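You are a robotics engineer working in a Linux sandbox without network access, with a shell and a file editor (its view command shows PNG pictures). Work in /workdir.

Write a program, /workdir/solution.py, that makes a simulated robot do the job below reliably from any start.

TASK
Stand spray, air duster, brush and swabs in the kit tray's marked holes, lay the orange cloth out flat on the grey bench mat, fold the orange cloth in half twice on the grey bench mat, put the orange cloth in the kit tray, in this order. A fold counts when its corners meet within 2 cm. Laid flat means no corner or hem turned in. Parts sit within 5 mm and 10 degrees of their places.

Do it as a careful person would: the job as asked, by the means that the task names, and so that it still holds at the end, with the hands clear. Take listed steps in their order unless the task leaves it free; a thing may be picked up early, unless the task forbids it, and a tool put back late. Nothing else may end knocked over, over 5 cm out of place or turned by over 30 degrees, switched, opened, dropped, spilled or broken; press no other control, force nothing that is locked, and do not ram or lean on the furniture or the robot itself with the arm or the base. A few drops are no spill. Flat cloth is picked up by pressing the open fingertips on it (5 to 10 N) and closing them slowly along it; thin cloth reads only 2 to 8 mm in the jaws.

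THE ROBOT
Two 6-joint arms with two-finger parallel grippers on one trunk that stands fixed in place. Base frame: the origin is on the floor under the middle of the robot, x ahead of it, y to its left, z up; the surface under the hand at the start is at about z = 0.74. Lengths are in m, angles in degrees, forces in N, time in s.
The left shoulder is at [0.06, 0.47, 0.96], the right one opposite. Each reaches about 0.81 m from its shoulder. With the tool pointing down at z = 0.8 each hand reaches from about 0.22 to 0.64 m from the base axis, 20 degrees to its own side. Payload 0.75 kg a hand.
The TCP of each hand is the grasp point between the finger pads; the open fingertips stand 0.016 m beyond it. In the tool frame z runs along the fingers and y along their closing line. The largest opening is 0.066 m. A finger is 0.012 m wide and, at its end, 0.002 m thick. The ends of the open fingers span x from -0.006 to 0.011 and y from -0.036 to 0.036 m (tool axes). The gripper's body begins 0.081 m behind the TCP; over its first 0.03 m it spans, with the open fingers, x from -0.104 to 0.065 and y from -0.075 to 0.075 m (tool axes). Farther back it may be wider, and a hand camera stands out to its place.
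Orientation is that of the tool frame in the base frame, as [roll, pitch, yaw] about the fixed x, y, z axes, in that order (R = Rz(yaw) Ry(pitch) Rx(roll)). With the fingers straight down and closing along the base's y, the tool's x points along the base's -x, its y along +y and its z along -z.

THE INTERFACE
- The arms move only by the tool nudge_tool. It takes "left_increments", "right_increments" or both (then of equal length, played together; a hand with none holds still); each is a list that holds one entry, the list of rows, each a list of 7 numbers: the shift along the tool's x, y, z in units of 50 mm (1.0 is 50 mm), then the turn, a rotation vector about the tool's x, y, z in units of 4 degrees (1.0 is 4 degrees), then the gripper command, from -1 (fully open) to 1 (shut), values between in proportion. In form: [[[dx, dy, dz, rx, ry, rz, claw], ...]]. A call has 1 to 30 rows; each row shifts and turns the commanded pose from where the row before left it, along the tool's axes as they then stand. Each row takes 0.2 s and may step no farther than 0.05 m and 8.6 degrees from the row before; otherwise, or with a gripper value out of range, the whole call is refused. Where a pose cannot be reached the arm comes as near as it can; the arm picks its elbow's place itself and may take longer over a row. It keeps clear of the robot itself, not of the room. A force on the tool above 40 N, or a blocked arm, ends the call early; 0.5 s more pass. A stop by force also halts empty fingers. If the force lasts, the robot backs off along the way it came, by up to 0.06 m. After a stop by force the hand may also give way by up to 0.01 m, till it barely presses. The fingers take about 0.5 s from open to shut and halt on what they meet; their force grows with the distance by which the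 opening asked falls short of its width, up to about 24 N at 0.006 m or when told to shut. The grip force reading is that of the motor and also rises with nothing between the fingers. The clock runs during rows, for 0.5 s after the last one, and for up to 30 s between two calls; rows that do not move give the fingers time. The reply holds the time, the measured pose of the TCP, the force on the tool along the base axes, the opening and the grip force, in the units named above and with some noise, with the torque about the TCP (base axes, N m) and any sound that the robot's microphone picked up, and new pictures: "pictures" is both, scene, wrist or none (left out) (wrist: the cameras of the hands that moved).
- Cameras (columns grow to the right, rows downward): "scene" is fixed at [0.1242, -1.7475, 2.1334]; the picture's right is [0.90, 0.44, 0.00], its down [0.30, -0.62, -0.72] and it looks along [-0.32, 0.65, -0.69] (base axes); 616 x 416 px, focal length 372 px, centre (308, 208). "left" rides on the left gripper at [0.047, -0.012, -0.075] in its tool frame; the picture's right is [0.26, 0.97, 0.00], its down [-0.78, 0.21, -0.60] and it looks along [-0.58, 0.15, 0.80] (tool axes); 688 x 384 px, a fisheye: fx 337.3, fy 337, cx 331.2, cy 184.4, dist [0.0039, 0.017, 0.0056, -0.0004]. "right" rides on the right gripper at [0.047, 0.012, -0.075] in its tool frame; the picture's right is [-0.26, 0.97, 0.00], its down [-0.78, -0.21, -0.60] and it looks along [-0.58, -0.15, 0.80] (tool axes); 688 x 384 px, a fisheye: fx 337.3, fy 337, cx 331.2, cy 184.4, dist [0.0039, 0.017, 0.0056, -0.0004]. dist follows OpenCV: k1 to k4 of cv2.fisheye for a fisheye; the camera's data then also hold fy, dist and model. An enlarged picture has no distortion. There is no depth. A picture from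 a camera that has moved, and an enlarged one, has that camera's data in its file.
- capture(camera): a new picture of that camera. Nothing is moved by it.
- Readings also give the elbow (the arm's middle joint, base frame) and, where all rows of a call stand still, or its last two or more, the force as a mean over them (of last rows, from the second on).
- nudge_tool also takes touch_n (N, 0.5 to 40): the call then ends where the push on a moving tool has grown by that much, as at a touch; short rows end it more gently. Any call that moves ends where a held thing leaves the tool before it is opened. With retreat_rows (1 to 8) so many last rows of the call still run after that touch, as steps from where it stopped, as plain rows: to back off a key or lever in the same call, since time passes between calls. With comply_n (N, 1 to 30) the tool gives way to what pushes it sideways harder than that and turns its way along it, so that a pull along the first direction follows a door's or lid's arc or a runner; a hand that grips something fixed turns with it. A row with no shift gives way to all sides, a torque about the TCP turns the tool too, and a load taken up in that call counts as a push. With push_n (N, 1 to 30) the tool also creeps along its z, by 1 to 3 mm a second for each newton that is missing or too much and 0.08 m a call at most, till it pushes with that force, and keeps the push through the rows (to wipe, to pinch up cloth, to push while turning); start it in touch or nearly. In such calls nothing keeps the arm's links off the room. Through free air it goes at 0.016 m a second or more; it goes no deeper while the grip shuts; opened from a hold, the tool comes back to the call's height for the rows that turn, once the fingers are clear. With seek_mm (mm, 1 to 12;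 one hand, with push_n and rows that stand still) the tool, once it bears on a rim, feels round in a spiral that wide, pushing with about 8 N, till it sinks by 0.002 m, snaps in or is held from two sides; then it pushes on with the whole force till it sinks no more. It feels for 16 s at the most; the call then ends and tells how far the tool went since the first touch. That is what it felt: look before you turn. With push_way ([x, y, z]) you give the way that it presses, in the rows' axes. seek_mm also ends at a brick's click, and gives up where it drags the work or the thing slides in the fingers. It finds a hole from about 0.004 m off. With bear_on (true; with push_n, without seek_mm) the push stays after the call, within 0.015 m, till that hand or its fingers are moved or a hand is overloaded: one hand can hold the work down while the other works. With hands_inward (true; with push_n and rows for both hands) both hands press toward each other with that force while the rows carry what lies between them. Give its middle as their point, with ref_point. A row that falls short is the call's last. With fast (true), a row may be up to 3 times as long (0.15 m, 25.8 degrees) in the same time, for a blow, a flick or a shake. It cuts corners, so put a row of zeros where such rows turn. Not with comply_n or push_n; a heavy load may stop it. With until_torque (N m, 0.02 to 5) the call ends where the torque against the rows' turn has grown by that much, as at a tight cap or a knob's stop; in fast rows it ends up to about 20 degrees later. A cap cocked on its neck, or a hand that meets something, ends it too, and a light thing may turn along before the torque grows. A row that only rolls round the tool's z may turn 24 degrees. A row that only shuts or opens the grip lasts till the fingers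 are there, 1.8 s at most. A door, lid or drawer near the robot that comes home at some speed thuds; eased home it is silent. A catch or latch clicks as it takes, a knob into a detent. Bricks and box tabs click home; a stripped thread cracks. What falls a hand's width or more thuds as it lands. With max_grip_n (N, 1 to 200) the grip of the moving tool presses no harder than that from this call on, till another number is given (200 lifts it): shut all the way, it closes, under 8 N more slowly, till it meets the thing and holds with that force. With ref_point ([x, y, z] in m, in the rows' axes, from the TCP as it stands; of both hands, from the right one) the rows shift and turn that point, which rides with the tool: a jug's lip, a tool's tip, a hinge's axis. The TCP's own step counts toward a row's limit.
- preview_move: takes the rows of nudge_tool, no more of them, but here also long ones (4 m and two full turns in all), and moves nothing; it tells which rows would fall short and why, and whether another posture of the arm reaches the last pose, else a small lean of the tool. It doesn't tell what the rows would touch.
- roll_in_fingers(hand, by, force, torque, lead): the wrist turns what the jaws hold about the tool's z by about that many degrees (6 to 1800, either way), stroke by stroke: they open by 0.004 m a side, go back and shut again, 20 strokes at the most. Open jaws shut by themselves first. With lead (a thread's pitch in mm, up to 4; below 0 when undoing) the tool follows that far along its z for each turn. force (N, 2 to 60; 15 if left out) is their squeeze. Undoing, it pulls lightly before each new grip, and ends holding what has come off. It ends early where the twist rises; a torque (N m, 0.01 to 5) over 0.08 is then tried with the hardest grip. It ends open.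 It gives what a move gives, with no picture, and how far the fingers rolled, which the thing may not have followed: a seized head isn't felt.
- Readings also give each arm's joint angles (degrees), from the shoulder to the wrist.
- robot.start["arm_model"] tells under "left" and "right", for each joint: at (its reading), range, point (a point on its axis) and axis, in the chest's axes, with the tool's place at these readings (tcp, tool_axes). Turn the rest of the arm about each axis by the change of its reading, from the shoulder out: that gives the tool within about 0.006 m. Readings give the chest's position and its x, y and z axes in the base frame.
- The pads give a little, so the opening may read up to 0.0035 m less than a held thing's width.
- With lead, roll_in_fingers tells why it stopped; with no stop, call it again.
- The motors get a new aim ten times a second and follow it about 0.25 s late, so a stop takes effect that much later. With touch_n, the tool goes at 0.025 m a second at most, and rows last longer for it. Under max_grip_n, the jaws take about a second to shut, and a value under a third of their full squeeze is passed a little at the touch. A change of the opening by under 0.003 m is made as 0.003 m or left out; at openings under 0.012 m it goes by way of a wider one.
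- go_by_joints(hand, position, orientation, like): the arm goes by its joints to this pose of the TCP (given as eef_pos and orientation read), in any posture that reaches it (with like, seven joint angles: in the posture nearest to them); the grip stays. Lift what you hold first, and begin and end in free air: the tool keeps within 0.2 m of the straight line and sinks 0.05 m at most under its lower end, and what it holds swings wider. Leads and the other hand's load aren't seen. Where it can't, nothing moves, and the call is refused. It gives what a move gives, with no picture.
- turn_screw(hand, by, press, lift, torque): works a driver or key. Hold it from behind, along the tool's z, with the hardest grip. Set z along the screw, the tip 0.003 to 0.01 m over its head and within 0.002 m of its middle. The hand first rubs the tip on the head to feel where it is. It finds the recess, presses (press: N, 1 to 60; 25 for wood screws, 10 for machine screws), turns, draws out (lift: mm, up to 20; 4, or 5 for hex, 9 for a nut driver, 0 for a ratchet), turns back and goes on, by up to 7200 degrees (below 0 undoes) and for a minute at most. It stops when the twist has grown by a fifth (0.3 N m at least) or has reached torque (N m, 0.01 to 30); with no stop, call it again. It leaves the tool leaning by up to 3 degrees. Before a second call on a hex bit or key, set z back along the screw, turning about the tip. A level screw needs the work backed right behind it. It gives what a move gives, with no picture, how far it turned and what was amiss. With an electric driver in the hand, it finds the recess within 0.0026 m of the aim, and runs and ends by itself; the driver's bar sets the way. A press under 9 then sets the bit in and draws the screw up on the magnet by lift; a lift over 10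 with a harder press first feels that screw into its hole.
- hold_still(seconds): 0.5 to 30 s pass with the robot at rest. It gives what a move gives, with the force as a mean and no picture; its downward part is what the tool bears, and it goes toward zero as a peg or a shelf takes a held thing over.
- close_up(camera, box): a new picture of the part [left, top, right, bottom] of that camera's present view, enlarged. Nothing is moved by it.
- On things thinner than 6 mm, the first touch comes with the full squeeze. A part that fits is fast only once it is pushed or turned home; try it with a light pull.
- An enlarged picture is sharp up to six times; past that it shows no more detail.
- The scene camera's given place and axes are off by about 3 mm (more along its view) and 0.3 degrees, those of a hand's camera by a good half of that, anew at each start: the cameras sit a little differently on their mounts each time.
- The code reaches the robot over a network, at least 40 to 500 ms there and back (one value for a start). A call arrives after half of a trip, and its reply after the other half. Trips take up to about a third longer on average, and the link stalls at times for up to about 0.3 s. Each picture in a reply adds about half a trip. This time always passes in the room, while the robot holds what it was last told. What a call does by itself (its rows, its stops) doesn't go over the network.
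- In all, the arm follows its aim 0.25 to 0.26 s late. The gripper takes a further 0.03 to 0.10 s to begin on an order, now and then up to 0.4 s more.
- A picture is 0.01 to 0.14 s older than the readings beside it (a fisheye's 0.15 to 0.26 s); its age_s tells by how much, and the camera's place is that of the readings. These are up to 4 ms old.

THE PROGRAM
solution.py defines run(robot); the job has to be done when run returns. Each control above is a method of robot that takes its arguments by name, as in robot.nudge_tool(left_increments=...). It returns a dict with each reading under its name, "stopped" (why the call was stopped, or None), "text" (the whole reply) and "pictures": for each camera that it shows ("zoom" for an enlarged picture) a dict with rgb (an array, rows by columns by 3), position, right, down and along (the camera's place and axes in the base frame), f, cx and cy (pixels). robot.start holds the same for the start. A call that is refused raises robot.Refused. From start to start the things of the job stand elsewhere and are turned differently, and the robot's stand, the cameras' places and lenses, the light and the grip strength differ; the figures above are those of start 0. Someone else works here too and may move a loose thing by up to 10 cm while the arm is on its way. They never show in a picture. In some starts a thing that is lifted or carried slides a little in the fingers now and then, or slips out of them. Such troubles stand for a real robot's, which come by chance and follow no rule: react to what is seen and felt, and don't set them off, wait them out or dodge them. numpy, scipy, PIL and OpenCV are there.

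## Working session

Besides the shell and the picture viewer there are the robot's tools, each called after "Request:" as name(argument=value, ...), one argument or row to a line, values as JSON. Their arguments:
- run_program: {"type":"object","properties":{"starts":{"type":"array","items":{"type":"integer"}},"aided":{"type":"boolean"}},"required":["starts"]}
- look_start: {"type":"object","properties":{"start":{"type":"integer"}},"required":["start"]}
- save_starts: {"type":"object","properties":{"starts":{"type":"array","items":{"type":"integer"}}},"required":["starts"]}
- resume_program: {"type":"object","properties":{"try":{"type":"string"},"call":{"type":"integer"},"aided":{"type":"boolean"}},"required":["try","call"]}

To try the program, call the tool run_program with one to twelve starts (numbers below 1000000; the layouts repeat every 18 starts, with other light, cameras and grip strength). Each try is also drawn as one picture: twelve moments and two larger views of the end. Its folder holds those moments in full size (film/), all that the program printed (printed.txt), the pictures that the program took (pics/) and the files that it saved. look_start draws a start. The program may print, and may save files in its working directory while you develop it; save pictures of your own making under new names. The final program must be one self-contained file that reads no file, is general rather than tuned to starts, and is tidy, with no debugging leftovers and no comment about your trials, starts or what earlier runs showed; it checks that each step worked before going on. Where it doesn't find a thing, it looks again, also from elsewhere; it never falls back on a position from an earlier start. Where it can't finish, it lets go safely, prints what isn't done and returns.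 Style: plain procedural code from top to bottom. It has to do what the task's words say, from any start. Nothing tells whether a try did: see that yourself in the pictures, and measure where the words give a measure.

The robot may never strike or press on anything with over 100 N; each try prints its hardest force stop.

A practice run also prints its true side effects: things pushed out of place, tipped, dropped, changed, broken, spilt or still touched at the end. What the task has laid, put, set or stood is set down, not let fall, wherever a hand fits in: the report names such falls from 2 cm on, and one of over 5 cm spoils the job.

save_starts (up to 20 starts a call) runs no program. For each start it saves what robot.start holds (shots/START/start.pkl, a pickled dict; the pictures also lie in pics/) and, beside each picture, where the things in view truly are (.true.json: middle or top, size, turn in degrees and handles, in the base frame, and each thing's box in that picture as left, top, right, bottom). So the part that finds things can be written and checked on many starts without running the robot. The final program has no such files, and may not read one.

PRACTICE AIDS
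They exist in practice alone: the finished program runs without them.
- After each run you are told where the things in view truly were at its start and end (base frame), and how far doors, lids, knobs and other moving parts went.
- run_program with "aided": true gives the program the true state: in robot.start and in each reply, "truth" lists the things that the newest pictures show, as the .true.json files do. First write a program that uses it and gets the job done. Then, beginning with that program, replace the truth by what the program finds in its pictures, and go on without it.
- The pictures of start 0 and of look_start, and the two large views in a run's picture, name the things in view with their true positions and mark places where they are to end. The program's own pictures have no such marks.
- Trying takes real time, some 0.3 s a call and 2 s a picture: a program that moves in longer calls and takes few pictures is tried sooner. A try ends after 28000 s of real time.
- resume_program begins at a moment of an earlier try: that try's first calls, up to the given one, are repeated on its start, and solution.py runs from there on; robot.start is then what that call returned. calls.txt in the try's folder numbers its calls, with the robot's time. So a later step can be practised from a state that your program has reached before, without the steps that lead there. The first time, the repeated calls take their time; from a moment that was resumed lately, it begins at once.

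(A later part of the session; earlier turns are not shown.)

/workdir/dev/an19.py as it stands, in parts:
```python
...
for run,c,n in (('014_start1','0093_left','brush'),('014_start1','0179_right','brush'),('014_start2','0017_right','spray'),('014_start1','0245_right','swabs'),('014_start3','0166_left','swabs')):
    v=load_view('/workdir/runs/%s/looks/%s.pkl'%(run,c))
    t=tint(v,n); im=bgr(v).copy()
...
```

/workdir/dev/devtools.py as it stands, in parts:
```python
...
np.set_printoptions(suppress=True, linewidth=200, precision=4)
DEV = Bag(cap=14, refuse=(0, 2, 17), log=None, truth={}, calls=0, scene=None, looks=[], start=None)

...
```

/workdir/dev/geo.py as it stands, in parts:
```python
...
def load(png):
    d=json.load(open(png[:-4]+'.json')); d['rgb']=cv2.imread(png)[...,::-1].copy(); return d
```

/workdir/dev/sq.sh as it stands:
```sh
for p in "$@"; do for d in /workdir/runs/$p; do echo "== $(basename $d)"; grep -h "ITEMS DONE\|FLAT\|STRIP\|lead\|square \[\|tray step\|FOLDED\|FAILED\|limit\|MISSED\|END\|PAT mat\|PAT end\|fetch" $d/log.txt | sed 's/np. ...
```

```bash
cd /workdir; cat dev/src/p60_outline.py dev/src/p20_move.py; sh dev/sq.sh "130_*"
```

```text
# ---------------------------------------------------------------- seeing the cloth

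CLOTH = 0.315
CELL = 0.002
OVERVIEW = (40, 0, 630, 60)


def silhouette(views, z):
    """The cloth's outline at a height, anticlockwise and a cell apart, with how far inside it each cell is; or None."""
    reach = np.add(MAT_HALF, 0.1)
    grid = level_grid(world.mat[:2] - reach, world.mat[:2] + reach, z, CELL)
    votes, seen = cloth_votes(views, grid)
    mask = cv2.morphologyEx((votes > 0.7).astype(np.uint8), cv2.MORPH_OPEN, np.ones((3, 3)))
    contours = cv2.findContours(mask, cv2.RETR_EXTERNAL, cv2.CHAIN_APPROX_NONE)[0]
    contour = max(contours, key=cv2.contourArea, default=None)
    if contour is None or cv2.contourArea(contour) * CELL ** 2 < 0.002:
        return None
    mask = cv2.drawContours(np.zeros_like(mask), [contour], -1, 1, -1)
    points = gaussian_filter1d(grid[contour[:, 0, 1], contour[:, 0, 0]], 0.8, axis=0, mode="wrap")
    if np.cross(points, np.roll(points, -1, 0))[:, 2].sum() < 0:
        points = points[::-1]
    lengths = np.cumsum(norm(points - np.roll(points, 1, 0)))
    outline = np.column_stack([np.interp(np.arange(0, lengths[-1], CELL), lengths, part, period=lengths[-1])
                               for part in (*points.T[:2], np.full(len(points), TABLE))])
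    return Bag(outline=outline, origin=grid[0, 0], depth=cv2.distanceTransform(mask, cv2.DIST_L2, 5) * CELL,
               middle=at_height(grid[mask > 0].mean(0), TABLE), cover=mask.sum() * (CELL / CLOTH) ** 2,
               whole=seen[cv2.dilate(mask, np.ones((7, 7))) > 0].all(), z=z, views=views)


def depth_in(shape, points):
    return sample(shape.depth, (points - shape.origin)[..., 1::-1] / CELL)


def bends(shape, arm):
    """By how many degrees the outline turns left at each point, between stretches of this length."""
    ahead, behind = (np.roll(shape.outline, -way * round(arm / CELL), 0) - shape.outline for way in (1, -1))
    return np.degrees(np.arctan2(np.cross(ahead, behind)[:, 2], -(ahead * behind).sum(1)))


def squareness(shape):
    """How much each point of the outline is like a corner of the cloth lying flat, from 0 to 1."""
    return np.exp(-sum(((bends(shape, arm) - angle) / 30) ** 2 for arm, angle in ((0.014, 80), (0.04, 87))))


def likely_hems(shape):
    """Stretches of the outline that may be hems, the likeliest first: their two ends and their length."""
    bend, square, count = bends(shape, 0.018), squareness(shape), len(shape.outline)
    tips = np.flatnonzero((bend > 40) & (bend == maximum_filter1d(bend, 21, mode="wrap")))
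    stretches = [(first, last, 0.0) for first, last in permutations(tips, 2)]
    stretches += [(tip - back, tip - back + 100, 0.03) for tip in tips for back in (0, 100)]
    hems = []
    for first, last, doubt in stretches:
        ends = np.array([first, last]) % count
        chord, arc = norm(np.subtract(*shape.outline[ends])), (last - first) % count * CELL
        if 0.1 < chord < CLOTH + 0.03 and arc < CLOTH + 0.07:
            score = chord - 0.7 * (arc - chord) - 3 * max(chord - CLOTH - 0.008, 0) + 0.03 * square[ends].sum() - doubt
            hems.append(Bag(score=score, ends=shape.outline[ends], length=min(arc + 0.015, CLOTH)))
    return sorted(hems, key=lambda hem: -hem.score)


def four_corners(shape):
    """The outline as a quadrangle, from the near right corner on: corners, sides, and how it departs from them."""
    angle = (cv2.minAreaRect(shape.outline[:, :2].astype(np.float32))[2] + 45) % 90 - 45
    indices = [np.argmax(shape.outline @ heading(angle + way)) for way in (225, 315, 45, 135)]
    corners = shape.outline[indices]
    sides = np.roll(corners, -1, 0) - corners
    counts = (np.roll(indices, -1) - indices) % len(shape.outline) + 1
    bulges = [np.cross(np.roll(shape.outline, -first, 0)[:count] - corner, unit(side))[:, 2]
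              for first, count, corner, side in zip(indices, counts, corners, sides)]
    return Bag(corners=corners, turned=angle, sides=norm(sides), diagonals=norm(corners[:2] - corners[2:]),
               bends=maximum_filter1d(bends(shape, 0.016), 5, mode="wrap")[indices],
               dent=-min(map(min, bulges)), bulge=max(map(max, bulges)))


def side_middles(shape):
    """The middles of the outline's left and right side, and the direction from the left to the right one."""
    corners = four_corners(shape).corners
    rightward = unit(corners[:2].sum(0) - corners[2:].sum(0))
    return (on_outline(shape, corners[2:].mean(0), -rightward), on_outline(shape, corners[:2].mean(0), rightward),
            rightward)


def on_outline(shape, point, way):
    """Where the outline crosses the line that goes from inside through a point."""
    line = point + np.arange(-0.03, 0.03, 0.0005)[:, None] * way
    return line[max(np.count_nonzero(depth_in(shape, line) > CELL / 2) - 1, 0)]


def top_step(shape, side, z):
    """How far the top layer stops short of the others at the far corner on one side; its edge casts a dark line."""
    rightward = side_middles(shape)[2]
    corner, outward = at_height(four_corners(shape).corners[1 + (side == "left")], z), -SIDE[side] * rightward
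    view = min(shape.views, key=lambda view: norm(view.position - corner - 0.1 * outward - 0.3 * UP))
    across, behind = np.arange(-0.05, 0.015, 0.0005), np.arange(0.006, 0.04, 0.001)[:, None]
    leans = np.linspace(-0.3, 0.3, 21)[:, None, None]
    pixels = project(view, corner + (across + leans * behind)[..., None] * outward
                     - behind[..., None] * np.cross(UP, rightward))
    colour = sample(tint(view, "cloth"), pixels)
    darkening = -gaussian_filter1d(sample(view.light, pixels), 2, axis=-1, order=1) * np.roll(colour > 1.5, -5, -1)
    strength = darkening.mean(1).max(0)
    lines = across[(strength > 0.01) & (strength == maximum_filter1d(strength, 7))]
    rim = np.percentile(across[(colour[10, :20] > 1).sum(1) - 1], 85)
    return rim - lines.min(initial=rim)


# ---------------------------------------------------------------- moving

def reading(hand):
    axes = Rotation.from_euler("xyz", world.reply[hand + "_orientation"], degrees=True).as_matrix()
    return np.array(world.reply[hand + "_eef_pos"], float), axes


def pose(hand):
    return true_pose(hand, *reading(hand))


def opening(hand):
    return world.reply[hand + "_width"]


def force(hand):
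    return np.array(world.reply.get(hand + "_mean force", world.reply[hand + "_wrist_force"]), float)


def claw(width):
    return float(np.clip(1 - 2 * width / OPEN, -1, 1))


def send(rows, **options):
    """Plays rows of (position, axes, opening) in motor terms. Returns why it stopped, or None."""
    for first in range(0, len(next(iter(rows.values()))), 30):
        increments = {}
        for hand, poses in rows.items():
            steps = []
            for position, axes, width in poses[first:first + 30]:
                last_position, last_axes = world.command[hand]
                shift = last_axes.T @ (position - last_position) / 0.05
                twist = Rotation.from_matrix(last_axes.T @ axes).as_rotvec(degrees=True) / 4
                steps.append([*map(float, shift), *map(float, twist), claw(width)])
                world.command[hand], world.jaws[hand] = (position, axes), width
            increments[hand + "_increments"] = [steps]
        world.reply = world.robot.nudge_tool(**increments, **options)
        stopped = world.reply["stopped"]
        if stopped or "out of reach" in world.reply["text"]:
            for hand in rows:
                world.command[hand] = reading(hand)
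                if not stopped:
                    recommand(hand, *reading(hand))
            return stopped or "out of reach"
    return None


def recommand(hand, position, axes):
    """Makes the commanded pose known again by asking for a pose close by as a whole."""
    try:
        world.reply = world.robot.go_by_joints(
            hand=hand, position=position.tolist(), like=list(world.reply[hand + "_joint angles"]),
            orientation=Rotation.from_matrix(axes).as_euler("xyz", degrees=True).tolist())
        world.command[hand] = reading(hand) if world.reply["stopped"] else (position, axes)
    except world.robot.Refused:
        world.command[hand] = reading(hand)


def move(paths, step=0.035, rest=0, **options):
    """Takes one hand or both through lists of true poses, leg by leg together, in straight lines."""
    rows = {hand: [] for hand in paths}
    last = dict(world.command)
    for leg in range(max(len(path) for path in paths.values())):
        goals = {hand: path[min(leg, len(path) - 1)] for hand, path in paths.items()}
        goals = {hand: motor_pose(hand, np.asarray(goal[0], float), goal[1]) for hand, goal in goals.items()}
        count = 1
        for hand, goal in goals.items():
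            yaw, pitch, roll = abs(tool_angles(hand, goal[1]) - tool_angles(hand, last[hand][1]))
            count = max(count, int(np.ceil(norm(goal[0] - last[hand][0]) / step)),
                        int(np.ceil((np.hypot(yaw, pitch) + roll) / min(8.0, 3 + 150 * step))))
        for hand, goal in goals.items():
            rows[hand] += [(*row, world.jaws[hand])
                           for row in between(hand, last[hand], goal, np.arange(1, count + 1) / count)]
        last.update(goals)
    return send({hand: poses + poses[-1:] * rest for hand, poses in rows.items()}, **options)


def set_jaws(widths, rows=1, rest=0, **options):
    """Opens or shuts the jaws of one hand or both over some rows."""
    return send({hand: [(*world.command[hand], value) for value in
                        [*np.linspace(world.jaws[hand], width, rows + 1)[1:], *[width] * rest]]
                 for hand, width in widths.items()}, **options)


== 130_start0
[243 283] ITEMS DONE
[302 389] FLAT
[332 442] FOLDED1 True
[332 442] lead 0.0
[332 442] STRIP  right [0 -1 15] left [2 1 6] 
[347 472] lead 7.5
[347 472] STRIP  right [3 -4 15] left [8 -7 4] 
[384 526] PAT mat K [470 -60 752] x [-3 0 1 2] y [11 4 -14 -2] z [3 10 11 22] SPREAD 25 0.28 0.77 
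[385 526] square [22.1195 18.8205] 9.5019 step 11.5
[385 526] FOLDED2 False
[385 526] square [22.1195 18.8205] 9.5019 step 11.5
[403 566] fetch right [0.4812 0.0992 0.74] [0.3972 -0.0559 0.74]
[416 591] MISSED out of reach
[485 738] FLAT
[515 786] FOLDED1 True
[515 786] lead 0.0
[515 786] STRIP  right [2 2 7] left [2 1 7] 
[532 821] lead 0.0
[532 821] STRIP  right [3 -1 6] left [5 -2 7] 
[548 852] lead 12.0
[548 852] STRIP  right [0 -14 4] left [15 -18 6] 
[586 912] PAT mat K [465 -63 753] x [1 0 6 -8] y [9 -5 -1 -2] z [3 6 14 28] SPREAD 14 0.26 0.769 
[587 912] square [9.6781 8.5007] -0.8266 step 4.5
[587 912] FOLDED2 True
[587 912] square [9.6781 8.5007] -0.8266 step 4.5
[636 982] PAT end K [376 -384 756] x [2 1 4 -8] y [13 -6 -6 -2] z [7 8 16 31] SPREAD 19 0.25 0.785 
[642 989] fetch right [0.2842 -0.2328 0.74] [0.3853 0.1264 0.74]
[721 1140] FLAT
[752 1188] FOLDED1 True
[752 1188] lead 0.0
[752 1188] STRIP  right [1 1 14] left [2 0 14] 
[768 1220] lead 0.0
[768 1220] STRIP  right [0 0 14] left [4 -2 13] 
[785 1253] lead 7.075
[785 1253] STRIP  right [-4 -6 13] left [9 -9 13] 
[823 1309] PAT mat K [469 -62 750] x [-2 -1 1 2] y [10 2 -10 -2] z [3 9 6 21] SPREAD 20 0.28 0.772 
[824 1309] square [28.0452 14.9639] 10.7112 step 11.5
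[824 1309] FOLDED2 False
[824 1309] square [28.0452 14.9639] 10.7112 step 11.5
[907 1488] FLAT
[941 1539] FOLDED1 True
[941 1539] lead 4.0
[941 1539] STRIP  right [0 -6 4] left [3 -2 8] 
[955 1566] lead 6.5
[955 1566] STRIP  right [-2 -10 1] left [6 -7 7] 
[993 1622] PAT mat K [466 -49 750] x [1 -1 2 -3] y [8 -3 -8 2] z [3 5 11 22] SPREAD 16 0.28 0.768 
[994 1622] square [5.6727 8.9282] 2.6976 step 15.0
[994 1622] FOLDED2 True
[994 1622] square [5.6727 8.9282] 2.6976 step 15.0
[1043 1691] PAT end K [380 -376 754] x [0 -4 2 1] y [7 -4 -9 5] z [7 9 15 27] SPREAD 16 0.26 0.778 
[1043 1691] tray step 17.0
[1043 1691] END
== 130_start11
[265 326] ITEMS DONE
[363 507] FLAT
[397 572] FOLDED1 True
[397 572] lead 0.0
[397 572] STRIP  right [2 0 11] left [5 0 5] 
[415 611] lead 4.5
[415 611] STRIP  right [3 -2 11] left [6 -3 3] 
[429 641] lead 9.5
[429 641] STRIP  right [1 -6 11] left [8 -7 -1] 
[466 698] PAT mat K [465 54 754] x [-4 -2 5 0] y [3 -4 -5 6] z [3 11 18 22] SPREAD 12 0.28 0.782 
[467 698] square [3.9809 8.2549] -3.6982 step 14.5
[467 698] FOLDED2 True
[467 698] square [3.9809 8.2549] -3.6982 step 14.5
[518 770] PAT end K [373 -268 756] x [3 -4 1 1] y [22 -13 -11 3] z [14 9 15 25] SPREAD 35 0.25 0.785 
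[518 770] tray step 15.0
[518 770] END
== 130_start12
[214 289] ITEMS DONE
[274 381] FLAT
[304 433] FOLDED1 True
[304 433] lead 0.0
[304 433] STRIP  right [3 -3 5] left [3 1 6] 
[319 463] lead 8.5
[319 463] STRIP  right [0 -12 2] left [7 -8 5] 
[358 533] PAT mat K [470 -117 752] x [-3 -1 3 0] y [10 -3 -11 3] z [3 5 14 25] SPREAD 21 0.27 0.774 
[359 533] square [10.3188 12.1696] 1.7778 step 15.5
[359 533] FOLDED2 True
[359 533] square [10.3188 12.1696] 1.7778 step 15.5
[409 611] PAT end K [433 -466 756] x [-7 -4 6 4] y [6 -5 -8 7] z [7 10 20 29] SPREAD 19 0.26 0.78 
[409 611] tray step 14.5
[409 611] END
== 130_start16
[256 301] ITEMS DONE
[333 433] FLAT
[362 480] FOLDED1 True
[362 480] lead 0.0
[362 480] STRIP  right [5 1 4] left [4 3 5] 
[379 515] lead 8.0
[379 515] STRIP  right [4 -7 4] left [7 -8 2] 
[417 581] PAT mat K [466 12 754] x [-5 -1 0 7] y [-1 -8 -10 20] z [3 7 22 24] SPREAD 30 0.27 0.771 
[418 581] square [1.5205 6.1657] -10.84 step 32.075
[418 581] FOLDED2 False
[418 581] square [1.5205 6.1657] -10.84 step 32.075
[458 664] FLAT
[489 718] FOLDED1 True
[489 718] lead 0.0
[489 718] STRIP  right [3 3 5] left [3 2 11] 
[506 754] lead 5.0
[506 754] STRIP  right [3 0 6] left [5 -5 9] 
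[518 776] lead 7.5
[518 776] STRIP  right [-1 -5 6] left [6 -8 9] 
[555 832] PAT mat K [466 11 752] x [-2 -2 3 1] y [-1 -6 -2 10] z [3 9 13 21] SPREAD 16 0.27 0.773 
[556 832] square [1.4694 7.0006] -1.8782 step 18.5
[556 832] FOLDED2 True
[556 832] square [1.4694 7.0006] -1.8782 step 18.5
[606 903] PAT end K [388 -324 755] x [-3 -1 2 2] y [3 -10 -6 12] z [7 12 17 24] SPREAD 22 0.26 0.776 
[606 903] tray step 21.5
[612 910] fetch right [0.2408 -0.2167 0.74] [0.336 0.1328 0.74]
[646 986] fetch left [0.3561 0.0708 0.74] [0.516 0.0608 0.74]
[737 1182] FLAT
[769 1238] FOLDED1 True
[769 1238] lead 0.0
[769 1238] STRIP  right [3 1 8] left [2 1 5] 
[785 1271] lead 0.0
[785 1271] STRIP  right [1 -3 7] left [4 -3 4] 
[801 1304] lead 7.075
[801 1304] STRIP  right [0 -7 7] left [6 -8 3] 
[839 1360] PAT mat K [465 12 755] x [1 1 2 -3] y [0 -6 -1 8] z [3 10 20 26] SPREAD 14 0.26 0.769 
[840 1360] square [2.3905 7.8497] -4.5411 step 16.0
[840 1360] FOLDED2 True
[840 1360] square [2.3905 7.8497] -4.5411 step 16.0
[891 1432] PAT end K [384 -325 759] x [2 0 -1 0] y [6 -9 -7 10] z [7 13 25 30] SPREAD 19 0.25 0.781 
[891 1432] tray step 19.0
[891 1432] END
== 130_start17
[242 299] ITEMS DONE
[290 388] FLAT
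[320 443] FOLDED1 True
[320 443] lead 4.0
[320 443] STRIP  right [1 -6 8] left [2 -4 8] 
[335 472] lead 8.075
[335 472] STRIP  right [-1 -12 9] left [4 -9 8] 
[373 532] PAT mat K [467 -45 754] x [-1 -2 3 -1] y [8 -4 -5 1] z [3 8 15 29] SPREAD 13 0.27 0.773 
[374 532] square [1.6373 4.8735] 2.6043 step 11.5
[374 532] FOLDED2 True
[374 532] square [1.6373 4.8735] 2.6043 step 11.5
[424 603] PAT end K [392 -373 757] x [-3 -4 4 4] y [7 -4 -8 5] z [7 11 18 32] SPREAD 17 0.25 0.783 
[430 610] fetch right [0.2825 -0.2267 0.74] [0.374 0.1331 0.74]
[442 644] fetch left [0.386 0.0185 0.74] [0.3 0.2694 0.74]
[513 795] FLAT
[543 844] FOLDED1 True
[543 844] lead 3.075
[543 844] STRIP  right [9 -1 6] left [2 -1 6] 
[556 868] lead 6.0
[556 868] STRIP  right [7 -6 5] left [5 -7 6] 
[594 930] PAT mat K [440 -29 752] x [20 27 31 -77] y [-15 -21 -23 58] z [3 8 13 24] SPREAD 134 0.27 0.777 
[595 930] square [0.0 5.2518] -5.2805 step 0.0
[595 930] FOLDED2 True
[595 930] square [0.0 5.2518] -5.2805 step 0.0
[645 1001] PAT end K [368 -353 760] x [19 23 28 -69] y [-17 -25 -24 66] z [7 12 18 41] SPREAD 133 0.25 0.791 
[645 1001] tray step 2.0
[645 1001] END
== 130_start2
[215 261] ITEMS DONE
[257 327] FLAT
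[288 383] FOLDED1 True
[288 383] lead 0.0
[288 383] STRIP  right [3 -3 6] left [2 0 5] 
[304 414] lead 11.0
[304 414] STRIP  right [0 -12 2] left [9 -11 2] 
[342 471] PAT mat K [461 -78 754] x [2 2 -1 -4] y [6 -5 -6 5] z [3 8 23 24] SPREAD 13 0.27 0.768 
[343 471] square [0.0 1.5707] -3.5396 step 15.0
[343 471] FOLDED2 True
[343 471] square [0.0 1.5707] -3.5396 step 15.0
[393 542] PAT end K [384 -428 758] x [-2 0 2 -1] y [3 -9 -5 11] z [7 10 26 27] SPREAD 19 0.26 0.776 
[399 549] fetch right [0.3432 -0.2827 0.74] [0.4488 0.0855 0.74]
[412 580] fetch left [0.485 0.0373 0.74] [0.401 0.22 0.74]
[424 610] fetch left [0.3391 0.2022 0.74] [0.4048 -0.0899 0.74]
[485 743] FLAT
[517 798] FOLDED1 True
[517 798] lead 0.0
[517 798] STRIP  right [5 2 11] left [2 2 8] 
[534 831] lead 5.5
[534 831] STRIP  right [5 -2 10] left [7 -5 6] 
[572 889] PAT mat K [454 -79 753] x [-4 2 2 0] y [-3 -6 -2 11] z [3 11 16 23] SPREAD 17 0.26 0.769 
[573 889] square [7.8852 2.4625] -0.8083 step 17.5
[573 889] FOLDED2 True
[573 889] square [7.8852 2.4625] -0.8083 step 17.5
[623 960] PAT end K [382 -429 758] x [-2 0 1 1] y [3 -9 -5 12] z [7 15 20 29] SPREAD 21 0.25 0.777 
[623 960] tray step 20.0
[623 960] END
```

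```bash
cd /workdir; sed -i 's/refuse=(0, 2, 17)/refuse=()/' dev/devtools.py; cat dev/tags.py; ls runs/130_start17/looks | tail -20; ls runs/130_start11/looks | tail -14; cat dev/t_top_show.py
```

```text
import sys,glob,pickle,cv2,numpy as np
# tags.py cols size tag[,tag] run... : scene zooms with these tags -> pics/m.png
cols,size,tags=int(sys.argv[1]),int(sys.argv[2]),sys.argv[3].split(',')
ims=[]
for pat in sys.argv[4:]:
  for run in sorted(glob.glob('/workdir/runs/'+pat)):
    for f in sorted(glob.glob(run+'/looks/*.pkl')):
        d=pickle.load(open(f,'rb'))
        if d['tag'] in tags:
            im=cv2.imdecode(d['png'],1); im=cv2.resize(im,(size,int(size*0.68)),interpolation=cv2.INTER_AREA)
            cv2.putText(im,run.split('/')[-1]+' '+f.split('/')[-1][:6]+' '+d['tag'],(3,14),0,0.45,(0,255,255),1); ims.append(im)
while len(ims)%cols: ims.append(np.zeros_like(ims[0]))
cv2.imwrite('/workdir/pics/m.png',np.vstack([np.hstack(ims[i:i+cols]) for i in range(0,len(ims),cols)]))
0475_left.pkl
0476_right.pkl
0496_left.pkl
0497_right.pkl
0512_left.pkl
0513_right.pkl
0542_left.pkl
0543_right.pkl
0555_left.pkl
0556_right.pkl
0583_scene.pkl
0593_left.pkl
0594_right.pkl
0595_scene.pkl
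0598_right.pkl
0600_right.pkl
0602_right.pkl
0636_scene.pkl
0644_right.pkl
0645_scene.pkl
0414_left.pkl
0415_right.pkl
0428_left.pkl
0429_right.pkl
0456_scene.pkl
0465_left.pkl
0466_right.pkl
0467_scene.pkl
0470_right.pkl
0472_right.pkl
0474_right.pkl
0509_scene.pkl
0517_right.pkl
0518_scene.pkl
from off import *
import sys
D=[d for d in pickle.load(open('top_data.pkl','rb')) if d[1]==sys.argv[1]][int(sys.argv[2]):int(sys.argv[3])]
ims=[]
for run,kind,fs,c in D:
    v=load_view(fs[-1]); K=c.mean(0); top=c[c[:,2].argmax()]
    z=TABLE+(0.022 if kind=='mat' else 0.026)
    g=level_grid(K[:2]-(0.09,0.03),K[:2]+(0.025,0.06),z,0.0004)[::-1,::-1]
    im=sample(v.raw.astype(np.float32),project(v,g)); im=np.clip(im*230/np.percentile(im[...,0],97),0,255).astype(np.uint8)[...,::-1].copy()
    for k,p in enumerate(c[np.argsort(c[:,2])]):
        q=on_level(v,project(v,p),z); u=((g[0,0]-q)[1::-1]/0.0004)
        cv2.circle(im,(int(u[0]),int(u[1])),2,[(255,0,0),(0,255,0),(255,255,0),(255,255,255)][k],-1)
    cv2.putText(im,'%s %d'%(run.replace('start','s'),norm(c[:,None,:2]-c[:,:2]).max()*1000),(3,14),0,0.45,(0,255,255),1); ims.append(im[:287,:225])
print(v.raw.shape, v.f, v.position, K)
while len(ims)%8: ims.append(np.zeros_like(ims[0]))
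cv2.imwrite('/workdir/pics/m.png',np.vstack([np.hstack(ims[i:i+8]) for i in range(0,len(ims),8)]))
```

```bash
cd /workdir; awk -F'[][ ]' '$2>=556' runs/130_start17/log.txt | cut -c1-220 | head -70
```

```text
[556 868] SEEN cover 0.52 mid [394, 114] sides [157, 318, 158, 316] diag [352, 356] bends [80, 73, 73, 81] dent 2 bulge 5 turn -1 
[556 868]   TRUE 0.53 top 0.755 sides [317, 9, 318, 9] diag [311, 324] [[472, 267, 749], [467, -50, 748], [460, -44, 743], [467, 274, 743]] 
[556 868] lead 6.0
[556 868] STRIP upper-lower right [7, -6, 5] left [5, -7, 6] ORDER [2, 1, 0, 3]
[557 871] scoop room [104, 108, 123, 138, 144, 146]
[561 879] PAT press 8.9 K [466, 112, 746] x [-6, 1, 5, 0] y [-156, -162, 155, 162] z [3, 8, 9, 3] SPREAD 324 0.53 0.755 tips [[353, 274, 764], [319, -300, 1017]]
[562 881] PAT press 0.3 K [466, 112, 746] x [-6, 1, 5, 0] y [-156, -162, 155, 162] z [3, 8, 9, 3] SPREAD 324 0.53 0.755 tips [[356, 264, 764], [319, -300, 1017]]
[563 883] PAT press 1.5 K [466, 112, 746] x [-6, 1, 5, 0] y [-156, -162, 155, 162] z [3, 8, 9, 3] SPREAD 324 0.52 0.754 tips [[373, 253, 766], [318, -300, 1017]]
[564 886] PAT press 2.3 K [466, 112, 746] x [-6, 1, 5, 0] y [-156, -162, 155, 162] z [3, 8, 9, 3] SPREAD 324 0.52 0.761 tips [[387, 246, 765], [319, -300, 1017]]
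[565 888] PAT press 14.7 K [466, 112, 746] x [-6, 1, 5, 0] y [-156, -162, 155, 162] z [3, 8, 9, 3] SPREAD 324 0.52 0.762 tips [[392, 243, 755], [318, -300, 1017]]
[566 890] PAT press 8.3 K [466, 112, 746] x [-6, 1, 5, -1] y [-156, -162, 155, 162] z [3, 8, 11, 3] SPREAD 324 0.52 0.768 tips [[392, 240, 746], [318, -300, 1017]]
[567 892] scooped 0.0047 [-0.956, -35.6601, 4.7669]
[568 893] PAT steer K [465, 112, 749] x [-5, 2, 6, -2] y [-156, -161, 155, 162] z [3, 8, 18, 6] SPREAD 324 0.51 0.776 tips [[394, 238, 752], [318, -300, 1017]]
[569 894] ends [0.3949, 0.2739, 0.74] [0.3898, -0.0485, 0.7505]
[569 894] PAT scooped K [465, 112, 748] x [-5, 2, 6, -3] y [-156, -161, 155, 162] z [3, 8, 18, 5] SPREAD 324 0.51 0.775 tips [[392, 238, 751], [318, -300, 1017]]
[571 896] PAT steer K [463, 109, 761] x [-3, 4, 4, -6] y [-153, -159, 151, 161] z [3, 8, 47, 26] SPREAD 320 0.5 0.805 tips [[390, 230, 778], [318, -300, 1017]]
[574 899] PAT steer K [461, 95, 783] x [-1, 6, 5, -11] y [-139, -144, 133, 150] z [3, 8, 89, 73] SPREAD 295 0.44 0.844 tips [[395, 191, 814], [318, -300, 1017]]
[577 902] PAT steer K [454, 59, 796] x [6, 13, 11, -30] y [-103, -109, 89, 123] z [3, 8, 112, 102] SPREAD 235 0.34 0.866 tips [[394, 117, 836], [318, -300, 1017]]
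[579 904] PAT steer K [454, 26, 789] x [7, 14, 18, -38] y [-70, -76, 44, 102] z [3, 8, 98, 86] SPREAD 185 0.3 0.845 tips [[391, 64, 814], [318, -300, 1017]]
[581 906] PAT steer K [448, -5, 778] x [12, 19, 22, -53] y [-38, -44, 3, 80] z [3, 8, 71, 70] SPREAD 144 0.27 0.815 tips [[391, 15, 784], [318, -300, 1017]]
[582 908] PAT steer K [445, -20, 770] x [15, 22, 23, -59] y [-23, -29, -13, 66] z [3, 8, 51, 60] SPREAD 124 0.26 0.8 tips [[392, -7, 765], [318, -300, 1018]]
[583 908]  cloth [[0.468, -0.035, 0.791], [0.467, -0.05, 0.748], [0.46, -0.044, 0.743], [0.387, 0.046, 0.801]] 0.26 0.801
[584 914] PAT opened K [445, -20, 767] x [15, 22, 24, -61] y [-23, -29, -21, 74] z [3, 8, 44, 54] SPREAD 132 0.27 0.795 tips [[391, -8, 765], [318, -300, 1018]]
[585 916] PAT off K [441, -29, 752] x [19, 26, 30, -76] y [-15, -21, -23, 59] z [3, 8, 13, 24] SPREAD 134 0.27 0.777 tips [[386, -45, 789], [318, -300, 1018]]
[587 921] PAT steer K [440, -29, 752] x [20, 27, 31, -77] y [-15, -21, -23, 59] z [3, 8, 13, 24] SPREAD 135 0.27 0.776 tips [[349, 15, 766], [318, -300, 1018]]
[591 926] PAT steer K [440, -29, 752] x [20, 27, 31, -77] y [-15, -21, -23, 58] z [3, 8, 13, 24] SPREAD 134 0.27 0.777 tips [[348, -49, 770], [318, -300, 1018]]
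[594 930] SEEN cover 0.27 mid [397, 31] sides [162, 163, 154, 146] diag [224, 217] bends [80, 73, 57, 64] dent 0 bulge 7 turn -1 
[594 930]   TRUE 0.27 top 0.777 sides [4, 9, 121, 134] diag [14, 130] [[471, -52, 753], [467, -50, 748], [460, -44, 743], [364, 29, 764]] SPREAD 134
[594 930] PAT mat K [440, -29, 752] x [20, 27, 31, -77] y [-15, -21, -23, 58] z [3, 8, 13, 24] SPREAD 134 0.27 0.777 tips [[369, 127, 969], [372, -69, 975]]
[595 930] square cloth [[0.471, -0.052, 0.753], [0.467, -0.05, 0.748], [0.46, -0.044, 0.743], [0.364, 0.029, 0.764]] 0.27 0.777
[595 930] square [0.0, 5.2518] -5.2805 step 0.0
[595 930] FOLDED2 True
[595 930] square [0.0, 5.2518] -5.2805 step 0.0
[602 942] tray search 0.4923 [np.float64(0.3692550416706015), np.float64(-0.2940800287251374), np.float64(0.005606146116142658)]
[602 942] tray again [0.3693, -0.2941, 0.0056] [0.3679, -0.2925, 0.0056]
[602 942] scoop room [13, 21, 28, 36, 43, 42, 49]
[606 953] PAT press 9.0 K [440, -29, 752] x [20, 27, 31, -77] y [-15, -21, -23, 58] z [3, 8, 13, 24] SPREAD 134 0.27 0.777 tips [[319, 300, 1017], [352, -39, 764]]
[607 955] PAT press 2.9 K [440, -29, 752] x [20, 27, 31, -77] y [-15, -21, -23, 58] z [3, 8, 13, 24] SPREAD 134 0.27 0.777 tips [[319, 300, 1017], [354, -31, 767]]
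[608 957] PAT press 7.0 K [440, -29, 752] x [20, 27, 31, -77] y [-15, -21, -23, 58] z [3, 8, 13, 24] SPREAD 134 0.27 0.777 tips [[319, 300, 1017], [367, -22, 768]]
[609 959] PAT press 4.8 K [441, -29, 752] x [19, 26, 30, -76] y [-15, -21, -23, 58] z [3, 8, 13, 24] SPREAD 133 0.27 0.779 tips [[319, 300, 1018], [384, -12, 768]]
[610 962] PAT press 5.4 K [441, -29, 752] x [20, 26, 30, -76] y [-15, -21, -23, 59] z [3, 8, 13, 24] SPREAD 134 0.27 0.781 tips [[319, 300, 1018], [403, -7, 764]]
[611 964] PAT press 5.7 K [441, -28, 753] x [22, 25, 30, -76] y [-15, -21, -23, 58] z [3, 8, 16, 24] SPREAD 133 0.27 0.782 tips [[319, 300, 1018], [417, -5, 755]]
[612 966] PAT press 3.4 K [441, -28, 754] x [23, 23, 27, -72] y [-14, -19, -21, 55] z [3, 9, 21, 25] SPREAD 125 0.26 0.78 tips [[319, 300, 1018], [419, -5, 748]]
[613 968] scooped 0.0099 [7.536, 50.8161, 9.8567]
[614 969] PAT steer K [441, -24, 762] x [16, 25, 29, -69] y [-17, -19, -19, 54] z [6, 25, 34, 24] SPREAD 121 0.25 0.785 tips [[319, 300, 1018], [421, -3, 752]]
[615 970] PAT scooped K [442, -24, 762] x [15, 25, 28, -69] y [-16, -19, -18, 54] z [6, 24, 33, 24] SPREAD 121 0.25 0.785 tips [[319, 300, 1018], [421, -3, 752]]
[618 973] PAT steer K [436, -33, 773] x [17, 24, 28, -69] y [-19, -19, -15, 52] z [18, 39, 50, 24] SPREAD 117 0.24 0.797 tips [[319, 300, 1018], [411, -18, 757]]
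[624 979] PAT steer K [370, -164, 835] x [2, 27, 29, -57] y [-25, -18, -17, 61] z [85, 108, 117, 71] SPREAD 116 0.2 0.861 tips [[319, 300, 1018], [353, -143, 822]]
[628 983] PAT steer K [361, -248, 843] x [12, 27, 29, -69] y [-22, -15, -13, 51] z [92, 114, 124, 83] SPREAD 117 0.19 0.869 tips [[319, 300, 1018], [338, -231, 830]]
[631 986] PAT steer K [363, -312, 834] x [12, 30, 31, -73] y [-22, -11, -9, 42] z [84, 106, 115, 69] SPREAD 116 0.2 0.859 tips [[319, 300, 1018], [340, -298, 821]]
[633 988] PAT steer K [370, -335, 808] x [17, 28, 30, -75] y [-19, -14, -11, 44] z [56, 78, 88, 49] SPREAD 118 0.21 0.833 tips [[319, 300, 1018], [345, -323, 795]]
[635 990] PAT steer K [368, -331, 788] x [12, 29, 27, -67] y [-28, -16, 0, 45] z [28, 49, 71, 43] SPREAD 113 0.22 0.811 tips [[319, 300, 1018], [343, -323, 764]]
[636 990] down cloth [[0.394, -0.331, 0.811], [0.396, -0.347, 0.789], [0.379, -0.359, 0.768], [0.301, -0.286, 0.783]] 0.22 0.811
[637 993] PAT opened K [366, -349, 770] x [16, 24, 28, -68] y [-22, -23, -23, 68] z [10, 32, 39, 41] SPREAD 132 0.23 0.795 tips [[319, 300, 1018], [343, -321, 763]]
[639 995] PAT steer K [369, -350, 770] x [14, 26, 29, -70] y [-22, -21, -22, 65] z [7, 33, 39, 41] SPREAD 131 0.24 0.791 tips [[319, 300, 1018], [361, -341, 770]]
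[642 998] PAT steer K [368, -353, 760] x [19, 23, 28, -69] y [-17, -25, -24, 66] z [7, 12, 18, 41] SPREAD 133 0.25 0.791 tips [[319, 300, 1019], [389, -372, 796]]
[642 998] PAT off K [368, -353, 760] x [19, 23, 28, -69] y [-17, -25, -24, 66] z [7, 12, 18, 41] SPREAD 133 0.25 0.791 tips [[319, 300, 1019], [389, -372, 796]]
[645 1001] end cloth [[0.396, -0.377, 0.758], [0.391, -0.378, 0.752], [0.387, -0.37, 0.747], [0.299, -0.287, 0.781]] 0.25 0.791
[645 1001] SEEN cover 0.26 mid [326, -293] sides [151, 164, 158, 144] diag [214, 221] bends [71, 73, 65, 61] dent 3 bulge 9 turn 0 
[645 1001]   TRUE 0.25 top 0.791 sides [5, 9, 122, 133] diag [11, 130] [[396, -377, 758], [391, -378, 752], [387, -370, 747], [299, -287, 781]] SPREAD 133
[645 1001] PAT end K [368, -353, 760] x [19, 23, 28, -69] y [-17, -25, -24, 66] z [7, 12, 18, 41] SPREAD 133 0.25 0.791 tips [[319, 300, 1019], [281, -335, 1032]]
[645 1001] tray step 2.0
[645 1001] END
```

```bash
cd /workdir; awk -F'[][ ]' '$2>=429' runs/130_start11/log.txt | cut -c1-220 | head -70
```

```text
[429 641] SEEN cover 0.51 mid [393, 215] sides [143, 316, 149, 310] diag [339, 351] bends [70, 78, 55, 85] dent 1 bulge 9 turn 0 
[429 641]   TRUE 0.52 top 0.767 sides [6, 317, 11, 318] diag [311, 324] [[461, 56, 743], [462, 50, 754], [470, 367, 749], [462, 374, 750]] 
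[429 641] lead 9.5
[429 641] STRIP upper-lower right [1, -6, 11] left [8, -7, -1] ORDER [0, 1, 2, 3]
[430 644] scoop room [105, 109, 124, 139, 145, 147]
[434 653] PAT press 4.3 K [464, 212, 749] x [-2, -1, 6, -2] y [-156, -162, 155, 162] z [3, 14, 9, 10] SPREAD 324 0.52 0.767 tips [[354, 375, 762], [322, -298, 1019]]
[435 655] PAT press 5.9 K [464, 212, 749] x [-2, -1, 6, -2] y [-156, -162, 155, 162] z [3, 14, 9, 10] SPREAD 324 0.52 0.767 tips [[361, 371, 762], [321, -298, 1019]]
[436 657] PAT press 1.9 K [464, 212, 749] x [-2, -1, 6, -3] y [-156, -162, 155, 162] z [3, 14, 10, 10] SPREAD 324 0.51 0.767 tips [[370, 349, 763], [321, -298, 1019]]
[437 660] PAT press 1.7 K [464, 212, 750] x [-2, -1, 6, -2] y [-156, -162, 155, 162] z [3, 14, 10, 11] SPREAD 324 0.51 0.767 tips [[389, 347, 763], [321, -298, 1019]]
[438 663] PAT press 11.1 K [464, 212, 750] x [-2, -1, 6, -2] y [-155, -161, 155, 162] z [3, 14, 10, 12] SPREAD 323 0.51 0.767 tips [[392, 345, 752], [321, -298, 1019]]
[439 665] PAT press 9.6 K [464, 212, 750] x [-2, -1, 6, -3] y [-155, -161, 155, 162] z [3, 14, 11, 13] SPREAD 323 0.51 0.768 tips [[394, 340, 743], [321, -298, 1019]]
[440 667] scooped 0.0048 [-0.4124, -37.2039, 2.5627]
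[441 668] PAT steer K [464, 211, 751] x [-3, -2, 6, -2] y [-155, -161, 155, 161] z [3, 14, 13, 14] SPREAD 322 0.5 0.775 tips [[398, 339, 750], [321, -299, 1019]]
[442 669] ends [0.396, 0.3749, 0.74] [0.3959, 0.0497, 0.7486]
[442 669] PAT scooped K [464, 211, 751] x [-3, -2, 6, -2] y [-155, -161, 155, 161] z [3, 14, 13, 14] SPREAD 322 0.5 0.774 tips [[397, 338, 749], [321, -299, 1019]]
[444 671] PAT steer K [464, 207, 767] x [-2, -1, 5, -2] y [-150, -156, 151, 156] z [3, 14, 46, 46] SPREAD 312 0.48 0.808 tips [[398, 327, 779], [321, -299, 1019]]
[447 674] PAT steer K [463, 189, 790] x [-2, -1, 6, -3] y [-132, -138, 132, 139] z [3, 14, 93, 92] SPREAD 277 0.42 0.847 tips [[400, 290, 815], [321, -299, 1019]]
[450 677] PAT steer K [466, 137, 806] x [-5, -4, 9, 0] y [-81, -87, 81, 86] z [3, 14, 123, 124] SPREAD 173 0.32 0.867 tips [[398, 216, 835], [321, -299, 1019]]
[452 679] PAT steer K [466, 110, 795] x [-4, -3, 9, -1] y [-53, -59, 53, 60] z [3, 14, 101, 103] SPREAD 119 0.29 0.847 tips [[397, 164, 814], [321, -299, 1019]]
[454 681] PAT steer K [465, 78, 780] x [-3, -2, 8, -2] y [-21, -28, 22, 28] z [3, 13, 69, 73] SPREAD 55 0.27 0.816 tips [[396, 113, 784], [321, -299, 1020]]
[455 682] PAT steer K [464, 62, 769] x [-3, -2, 7, -2] y [-5, -12, 5, 13] z [3, 14, 49, 50] SPREAD 25 0.26 0.8 tips [[396, 90, 766], [321, -299, 1020]]
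[456 682]  cloth [[0.461, 0.056, 0.743], [0.462, 0.049, 0.754], [0.47, 0.067, 0.788], [0.461, 0.073, 0.79]] 0.27 0.8
[457 684] PAT opened K [464, 56, 763] x [-2, -2, 5, -1] y [0, -7, -1, 8] z [3, 14, 36, 39] SPREAD 14 0.27 0.793 tips [[397, 90, 766], [321, -299, 1020]]
[458 686] PAT off K [465, 54, 754] x [-4, -2, 5, 0] y [3, -4, -5, 6] z [3, 11, 18, 22] SPREAD 12 0.28 0.785 tips [[391, 52, 806], [321, -299, 1020]]
[460 691] PAT steer K [465, 54, 754] x [-4, -2, 5, 0] y [3, -4, -5, 6] z [3, 11, 18, 22] SPREAD 12 0.28 0.784 tips [[354, 116, 766], [321, -299, 1020]]
[463 694] PAT steer K [465, 54, 754] x [-4, -2, 5, 0] y [3, -4, -5, 6] z [3, 11, 18, 22] SPREAD 12 0.28 0.772 tips [[355, 49, 770], [321, -299, 1020]]
[466 698] SEEN cover 0.27 mid [394, 133] sides [155, 163, 151, 145] diag [214, 220] bends [74, 80, 67, 59] dent 1 bulge 9 turn 0 
[466 698]   TRUE 0.28 top 0.782 sides [7, 7, 12, 6] diag [11, 11] [[461, 56, 743], [463, 49, 751], [470, 49, 758], [465, 60, 762]] SPREAD 12
[466 698] PAT mat K [465, 54, 754] x [-4, -2, 5, 0] y [3, -4, -5, 6] z [3, 11, 18, 22] SPREAD 12 0.28 0.782 tips [[366, 219, 973], [379, 20, 971]]
[467 698] square cloth [[0.461, 0.056, 0.743], [0.463, 0.049, 0.751], [0.47, 0.049, 0.758], [0.465, 0.06, 0.762]] 0.28 0.782
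[467 698] square [3.9809, 8.2549] -3.6982 step 14.5
[467 698] FOLDED2 True
[467 698] square [3.9809, 8.2549] -3.6982 step 14.5
[474 709] tray search 0.5007 [np.float64(0.3501598872322358), np.float64(-0.1930003755674316), np.float64(-0.0013644778356173143)]
[474 709] tray again [0.3502, -0.193, -0.0014] [0.349, -0.1918, -0.0014]
[474 709] scoop room [12, 21, 28, 32, 24, 29, 40]
[479 722] PAT press 5.2 K [465, 54, 754] x [-4, -2, 5, 0] y [3, -4, -5, 6] z [3, 11, 18, 22] SPREAD 12 0.28 0.782 tips [[318, 298, 1017], [353, 59, 765]]
[480 724] PAT press 5.7 K [465, 54, 754] x [-4, -2, 5, 0] y [3, -4, -5, 6] z [3, 11, 18, 22] SPREAD 12 0.28 0.782 tips [[318, 298, 1017], [358, 69, 768]]
[481 726] PAT press 5.5 K [465, 54, 754] x [-4, -2, 5, 0] y [3, -4, -5, 6] z [3, 11, 18, 22] SPREAD 12 0.28 0.782 tips [[318, 298, 1017], [368, 78, 769]]
[482 729] PAT press 2.6 K [465, 54, 753] x [-4, -2, 5, 1] y [3, -4, -5, 6] z [3, 11, 17, 22] SPREAD 11 0.28 0.772 tips [[317, 298, 1017], [386, 89, 769]]
[483 731] PAT press 7.5 K [466, 55, 753] x [-4, -2, 5, 1] y [3, -4, -5, 6] z [3, 11, 17, 22] SPREAD 11 0.28 0.773 tips [[318, 298, 1017], [404, 96, 765]]
[484 734] PAT press 5.1 K [466, 55, 756] x [-3, -2, 4, 0] y [2, -4, -5, 7] z [3, 15, 19, 25] SPREAD 12 0.27 0.777 tips [[317, 299, 1017], [416, 98, 756]]
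[485 736] PAT press 4.5 K [467, 58, 758] x [-1, -1, 3, 0] y [2, -4, -6, 7] z [3, 17, 22, 28] SPREAD 13 0.26 0.782 tips [[317, 299, 1017], [420, 97, 748]]
[486 737] scooped 0.01 [4.5889, 50.6144, 10.2592]
[487 738] PAT steer K [469, 62, 766] x [-5, 1, 5, 0] y [-2, -2, -4, 8] z [3, 28, 34, 37] SPREAD 13 0.25 0.783 tips [[318, 299, 1017], [421, 98, 751]]
[488 739] PAT scooped K [469, 62, 766] x [-5, 1, 5, 0] y [-2, -2, -4, 8] z [3, 28, 34, 37] SPREAD 13 0.25 0.782 tips [[318, 299, 1017], [421, 98, 750]]
[491 742] PAT steer K [461, 58, 783] x [-4, 0, 4, -1] y [-7, -2, -1, 9] z [15, 47, 55, 54] SPREAD 16 0.24 0.799 tips [[318, 299, 1017], [411, 85, 759]]
[497 748] PAT steer K [378, -79, 848] x [0, -3, 2, 0] y [-3, -3, -3, 9] z [84, 111, 118, 117] SPREAD 12 0.2 0.86 tips [[317, 299, 1017], [334, -42, 821]]
[501 752] PAT steer K [369, -162, 855] x [0, -1, 3, -1] y [-2, -3, -3, 9] z [91, 118, 126, 125] SPREAD 12 0.19 0.87 tips [[317, 299, 1017], [320, -131, 832]]
[504 756] PAT steer K [373, -221, 845] x [0, -2, 3, -2] y [-3, -3, -2, 8] z [81, 108, 116, 114] SPREAD 11 0.2 0.859 tips [[318, 299, 1018], [321, -197, 820]]
[506 758] PAT steer K [377, -247, 819] x [-1, -1, 4, -2] y [-4, -2, -2, 9] z [54, 83, 90, 89] SPREAD 13 0.22 0.835 tips [[318, 299, 1018], [325, -222, 796]]
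[508 760] PAT steer K [375, -243, 788] x [1, -3, 4, -2] y [-1, -8, -1, 9] z [26, 51, 57, 58] SPREAD 17 0.22 0.803 tips [[318, 299, 1018], [323, -219, 764]]
[509 760] down cloth [[0.377, -0.243, 0.766], [0.372, -0.251, 0.791], [0.38, -0.243, 0.797], [0.374, -0.233, 0.798]] 0.22 0.803
[510 762] PAT opened K [375, -255, 782] x [2, -5, 4, -1] y [22, -12, -10, 1] z [24, 43, 47, 52] SPREAD 34 0.24 0.797 tips [[318, 299, 1018], [322, -219, 761]]
[512 764] PAT steer K [374, -263, 782] x [2, -2, 1, -1] y [19, -10, -11, 2] z [20, 45, 52, 51] SPREAD 30 0.25 0.792 tips [[318, 299, 1018], [343, -243, 771]]
[515 767] PAT steer K [373, -268, 756] x [3, -4, 1, 1] y [22, -13, -11, 3] z [14, 9, 15, 25] SPREAD 35 0.25 0.785 tips [[318, 299, 1018], [371, -270, 796]]
[515 767] PAT off K [373, -268, 756] x [3, -4, 1, 1] y [22, -13, -11, 3] z [14, 9, 15, 25] SPREAD 35 0.25 0.785 tips [[318, 299, 1018], [371, -270, 796]]
[518 770] end cloth [[0.376, -0.247, 0.754], [0.369, -0.282, 0.749], [0.374, -0.28, 0.755], [0.374, -0.266, 0.765]] 0.25 0.785
[518 770] SEEN cover 0.27 mid [305, -197] sides [153, 163, 153, 149] diag [218, 219] bends [79, 69, 66, 63] dent 4 bulge 10 turn -0 
[518 770]   TRUE 0.25 top 0.785 sides [36, 5, 14, 19] diag [33, 17] [[376, -247, 754], [369, -282, 749], [374, -280, 755], [374, -266, 765]] SPREAD 36
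[518 770] PAT end K [373, -268, 756] x [3, -4, 1, 1] y [22, -13, -11, 3] z [14, 9, 15, 25] SPREAD 35 0.25 0.785 tips [[318, 299, 1018], [278, -246, 1029]]
[518 770] tray step 15.0
[518 770] END
```

```bash
cd /workdir; cat > dev/pk.py <<'EOF'
import sys,pickle,cv2,numpy as np
# pk.py cols size run:call_cam ... -> pics/m.png
cols,size=int(sys.argv[1]),int(sys.argv[2]); ims=[]
for a in sys.argv[3:]:
    run,name=a.split(':'); d=pickle.load(open('/workdir/runs/%s/looks/%s.pkl'%(run,name),'rb'))
    im=cv2.imdecode(d['png'],1); im=cv2.resize(im,(size,int(size*0.68)),interpolation=cv2.INTER_AREA)
    cv2.putText(im,a,(3,14),0,0.45,(0,255,255),1); ims.append(im)
while len(ims)%cols: ims.append(np.zeros_like(ims[0]))
cv2.imwrite('/workdir/pics/m.png',np.vstack([np.hstack(ims[i:i+cols]) for i in range(0,len(ims),cols)]))
EOF
python3 dev/pk.py 3 620 130_start17:0556_right 130_start17:0594_right 130_start17:0644_right 130_start11:0466_right 130_start11:0509_scene 130_start11:0517_right
```

```text
(no output)
```

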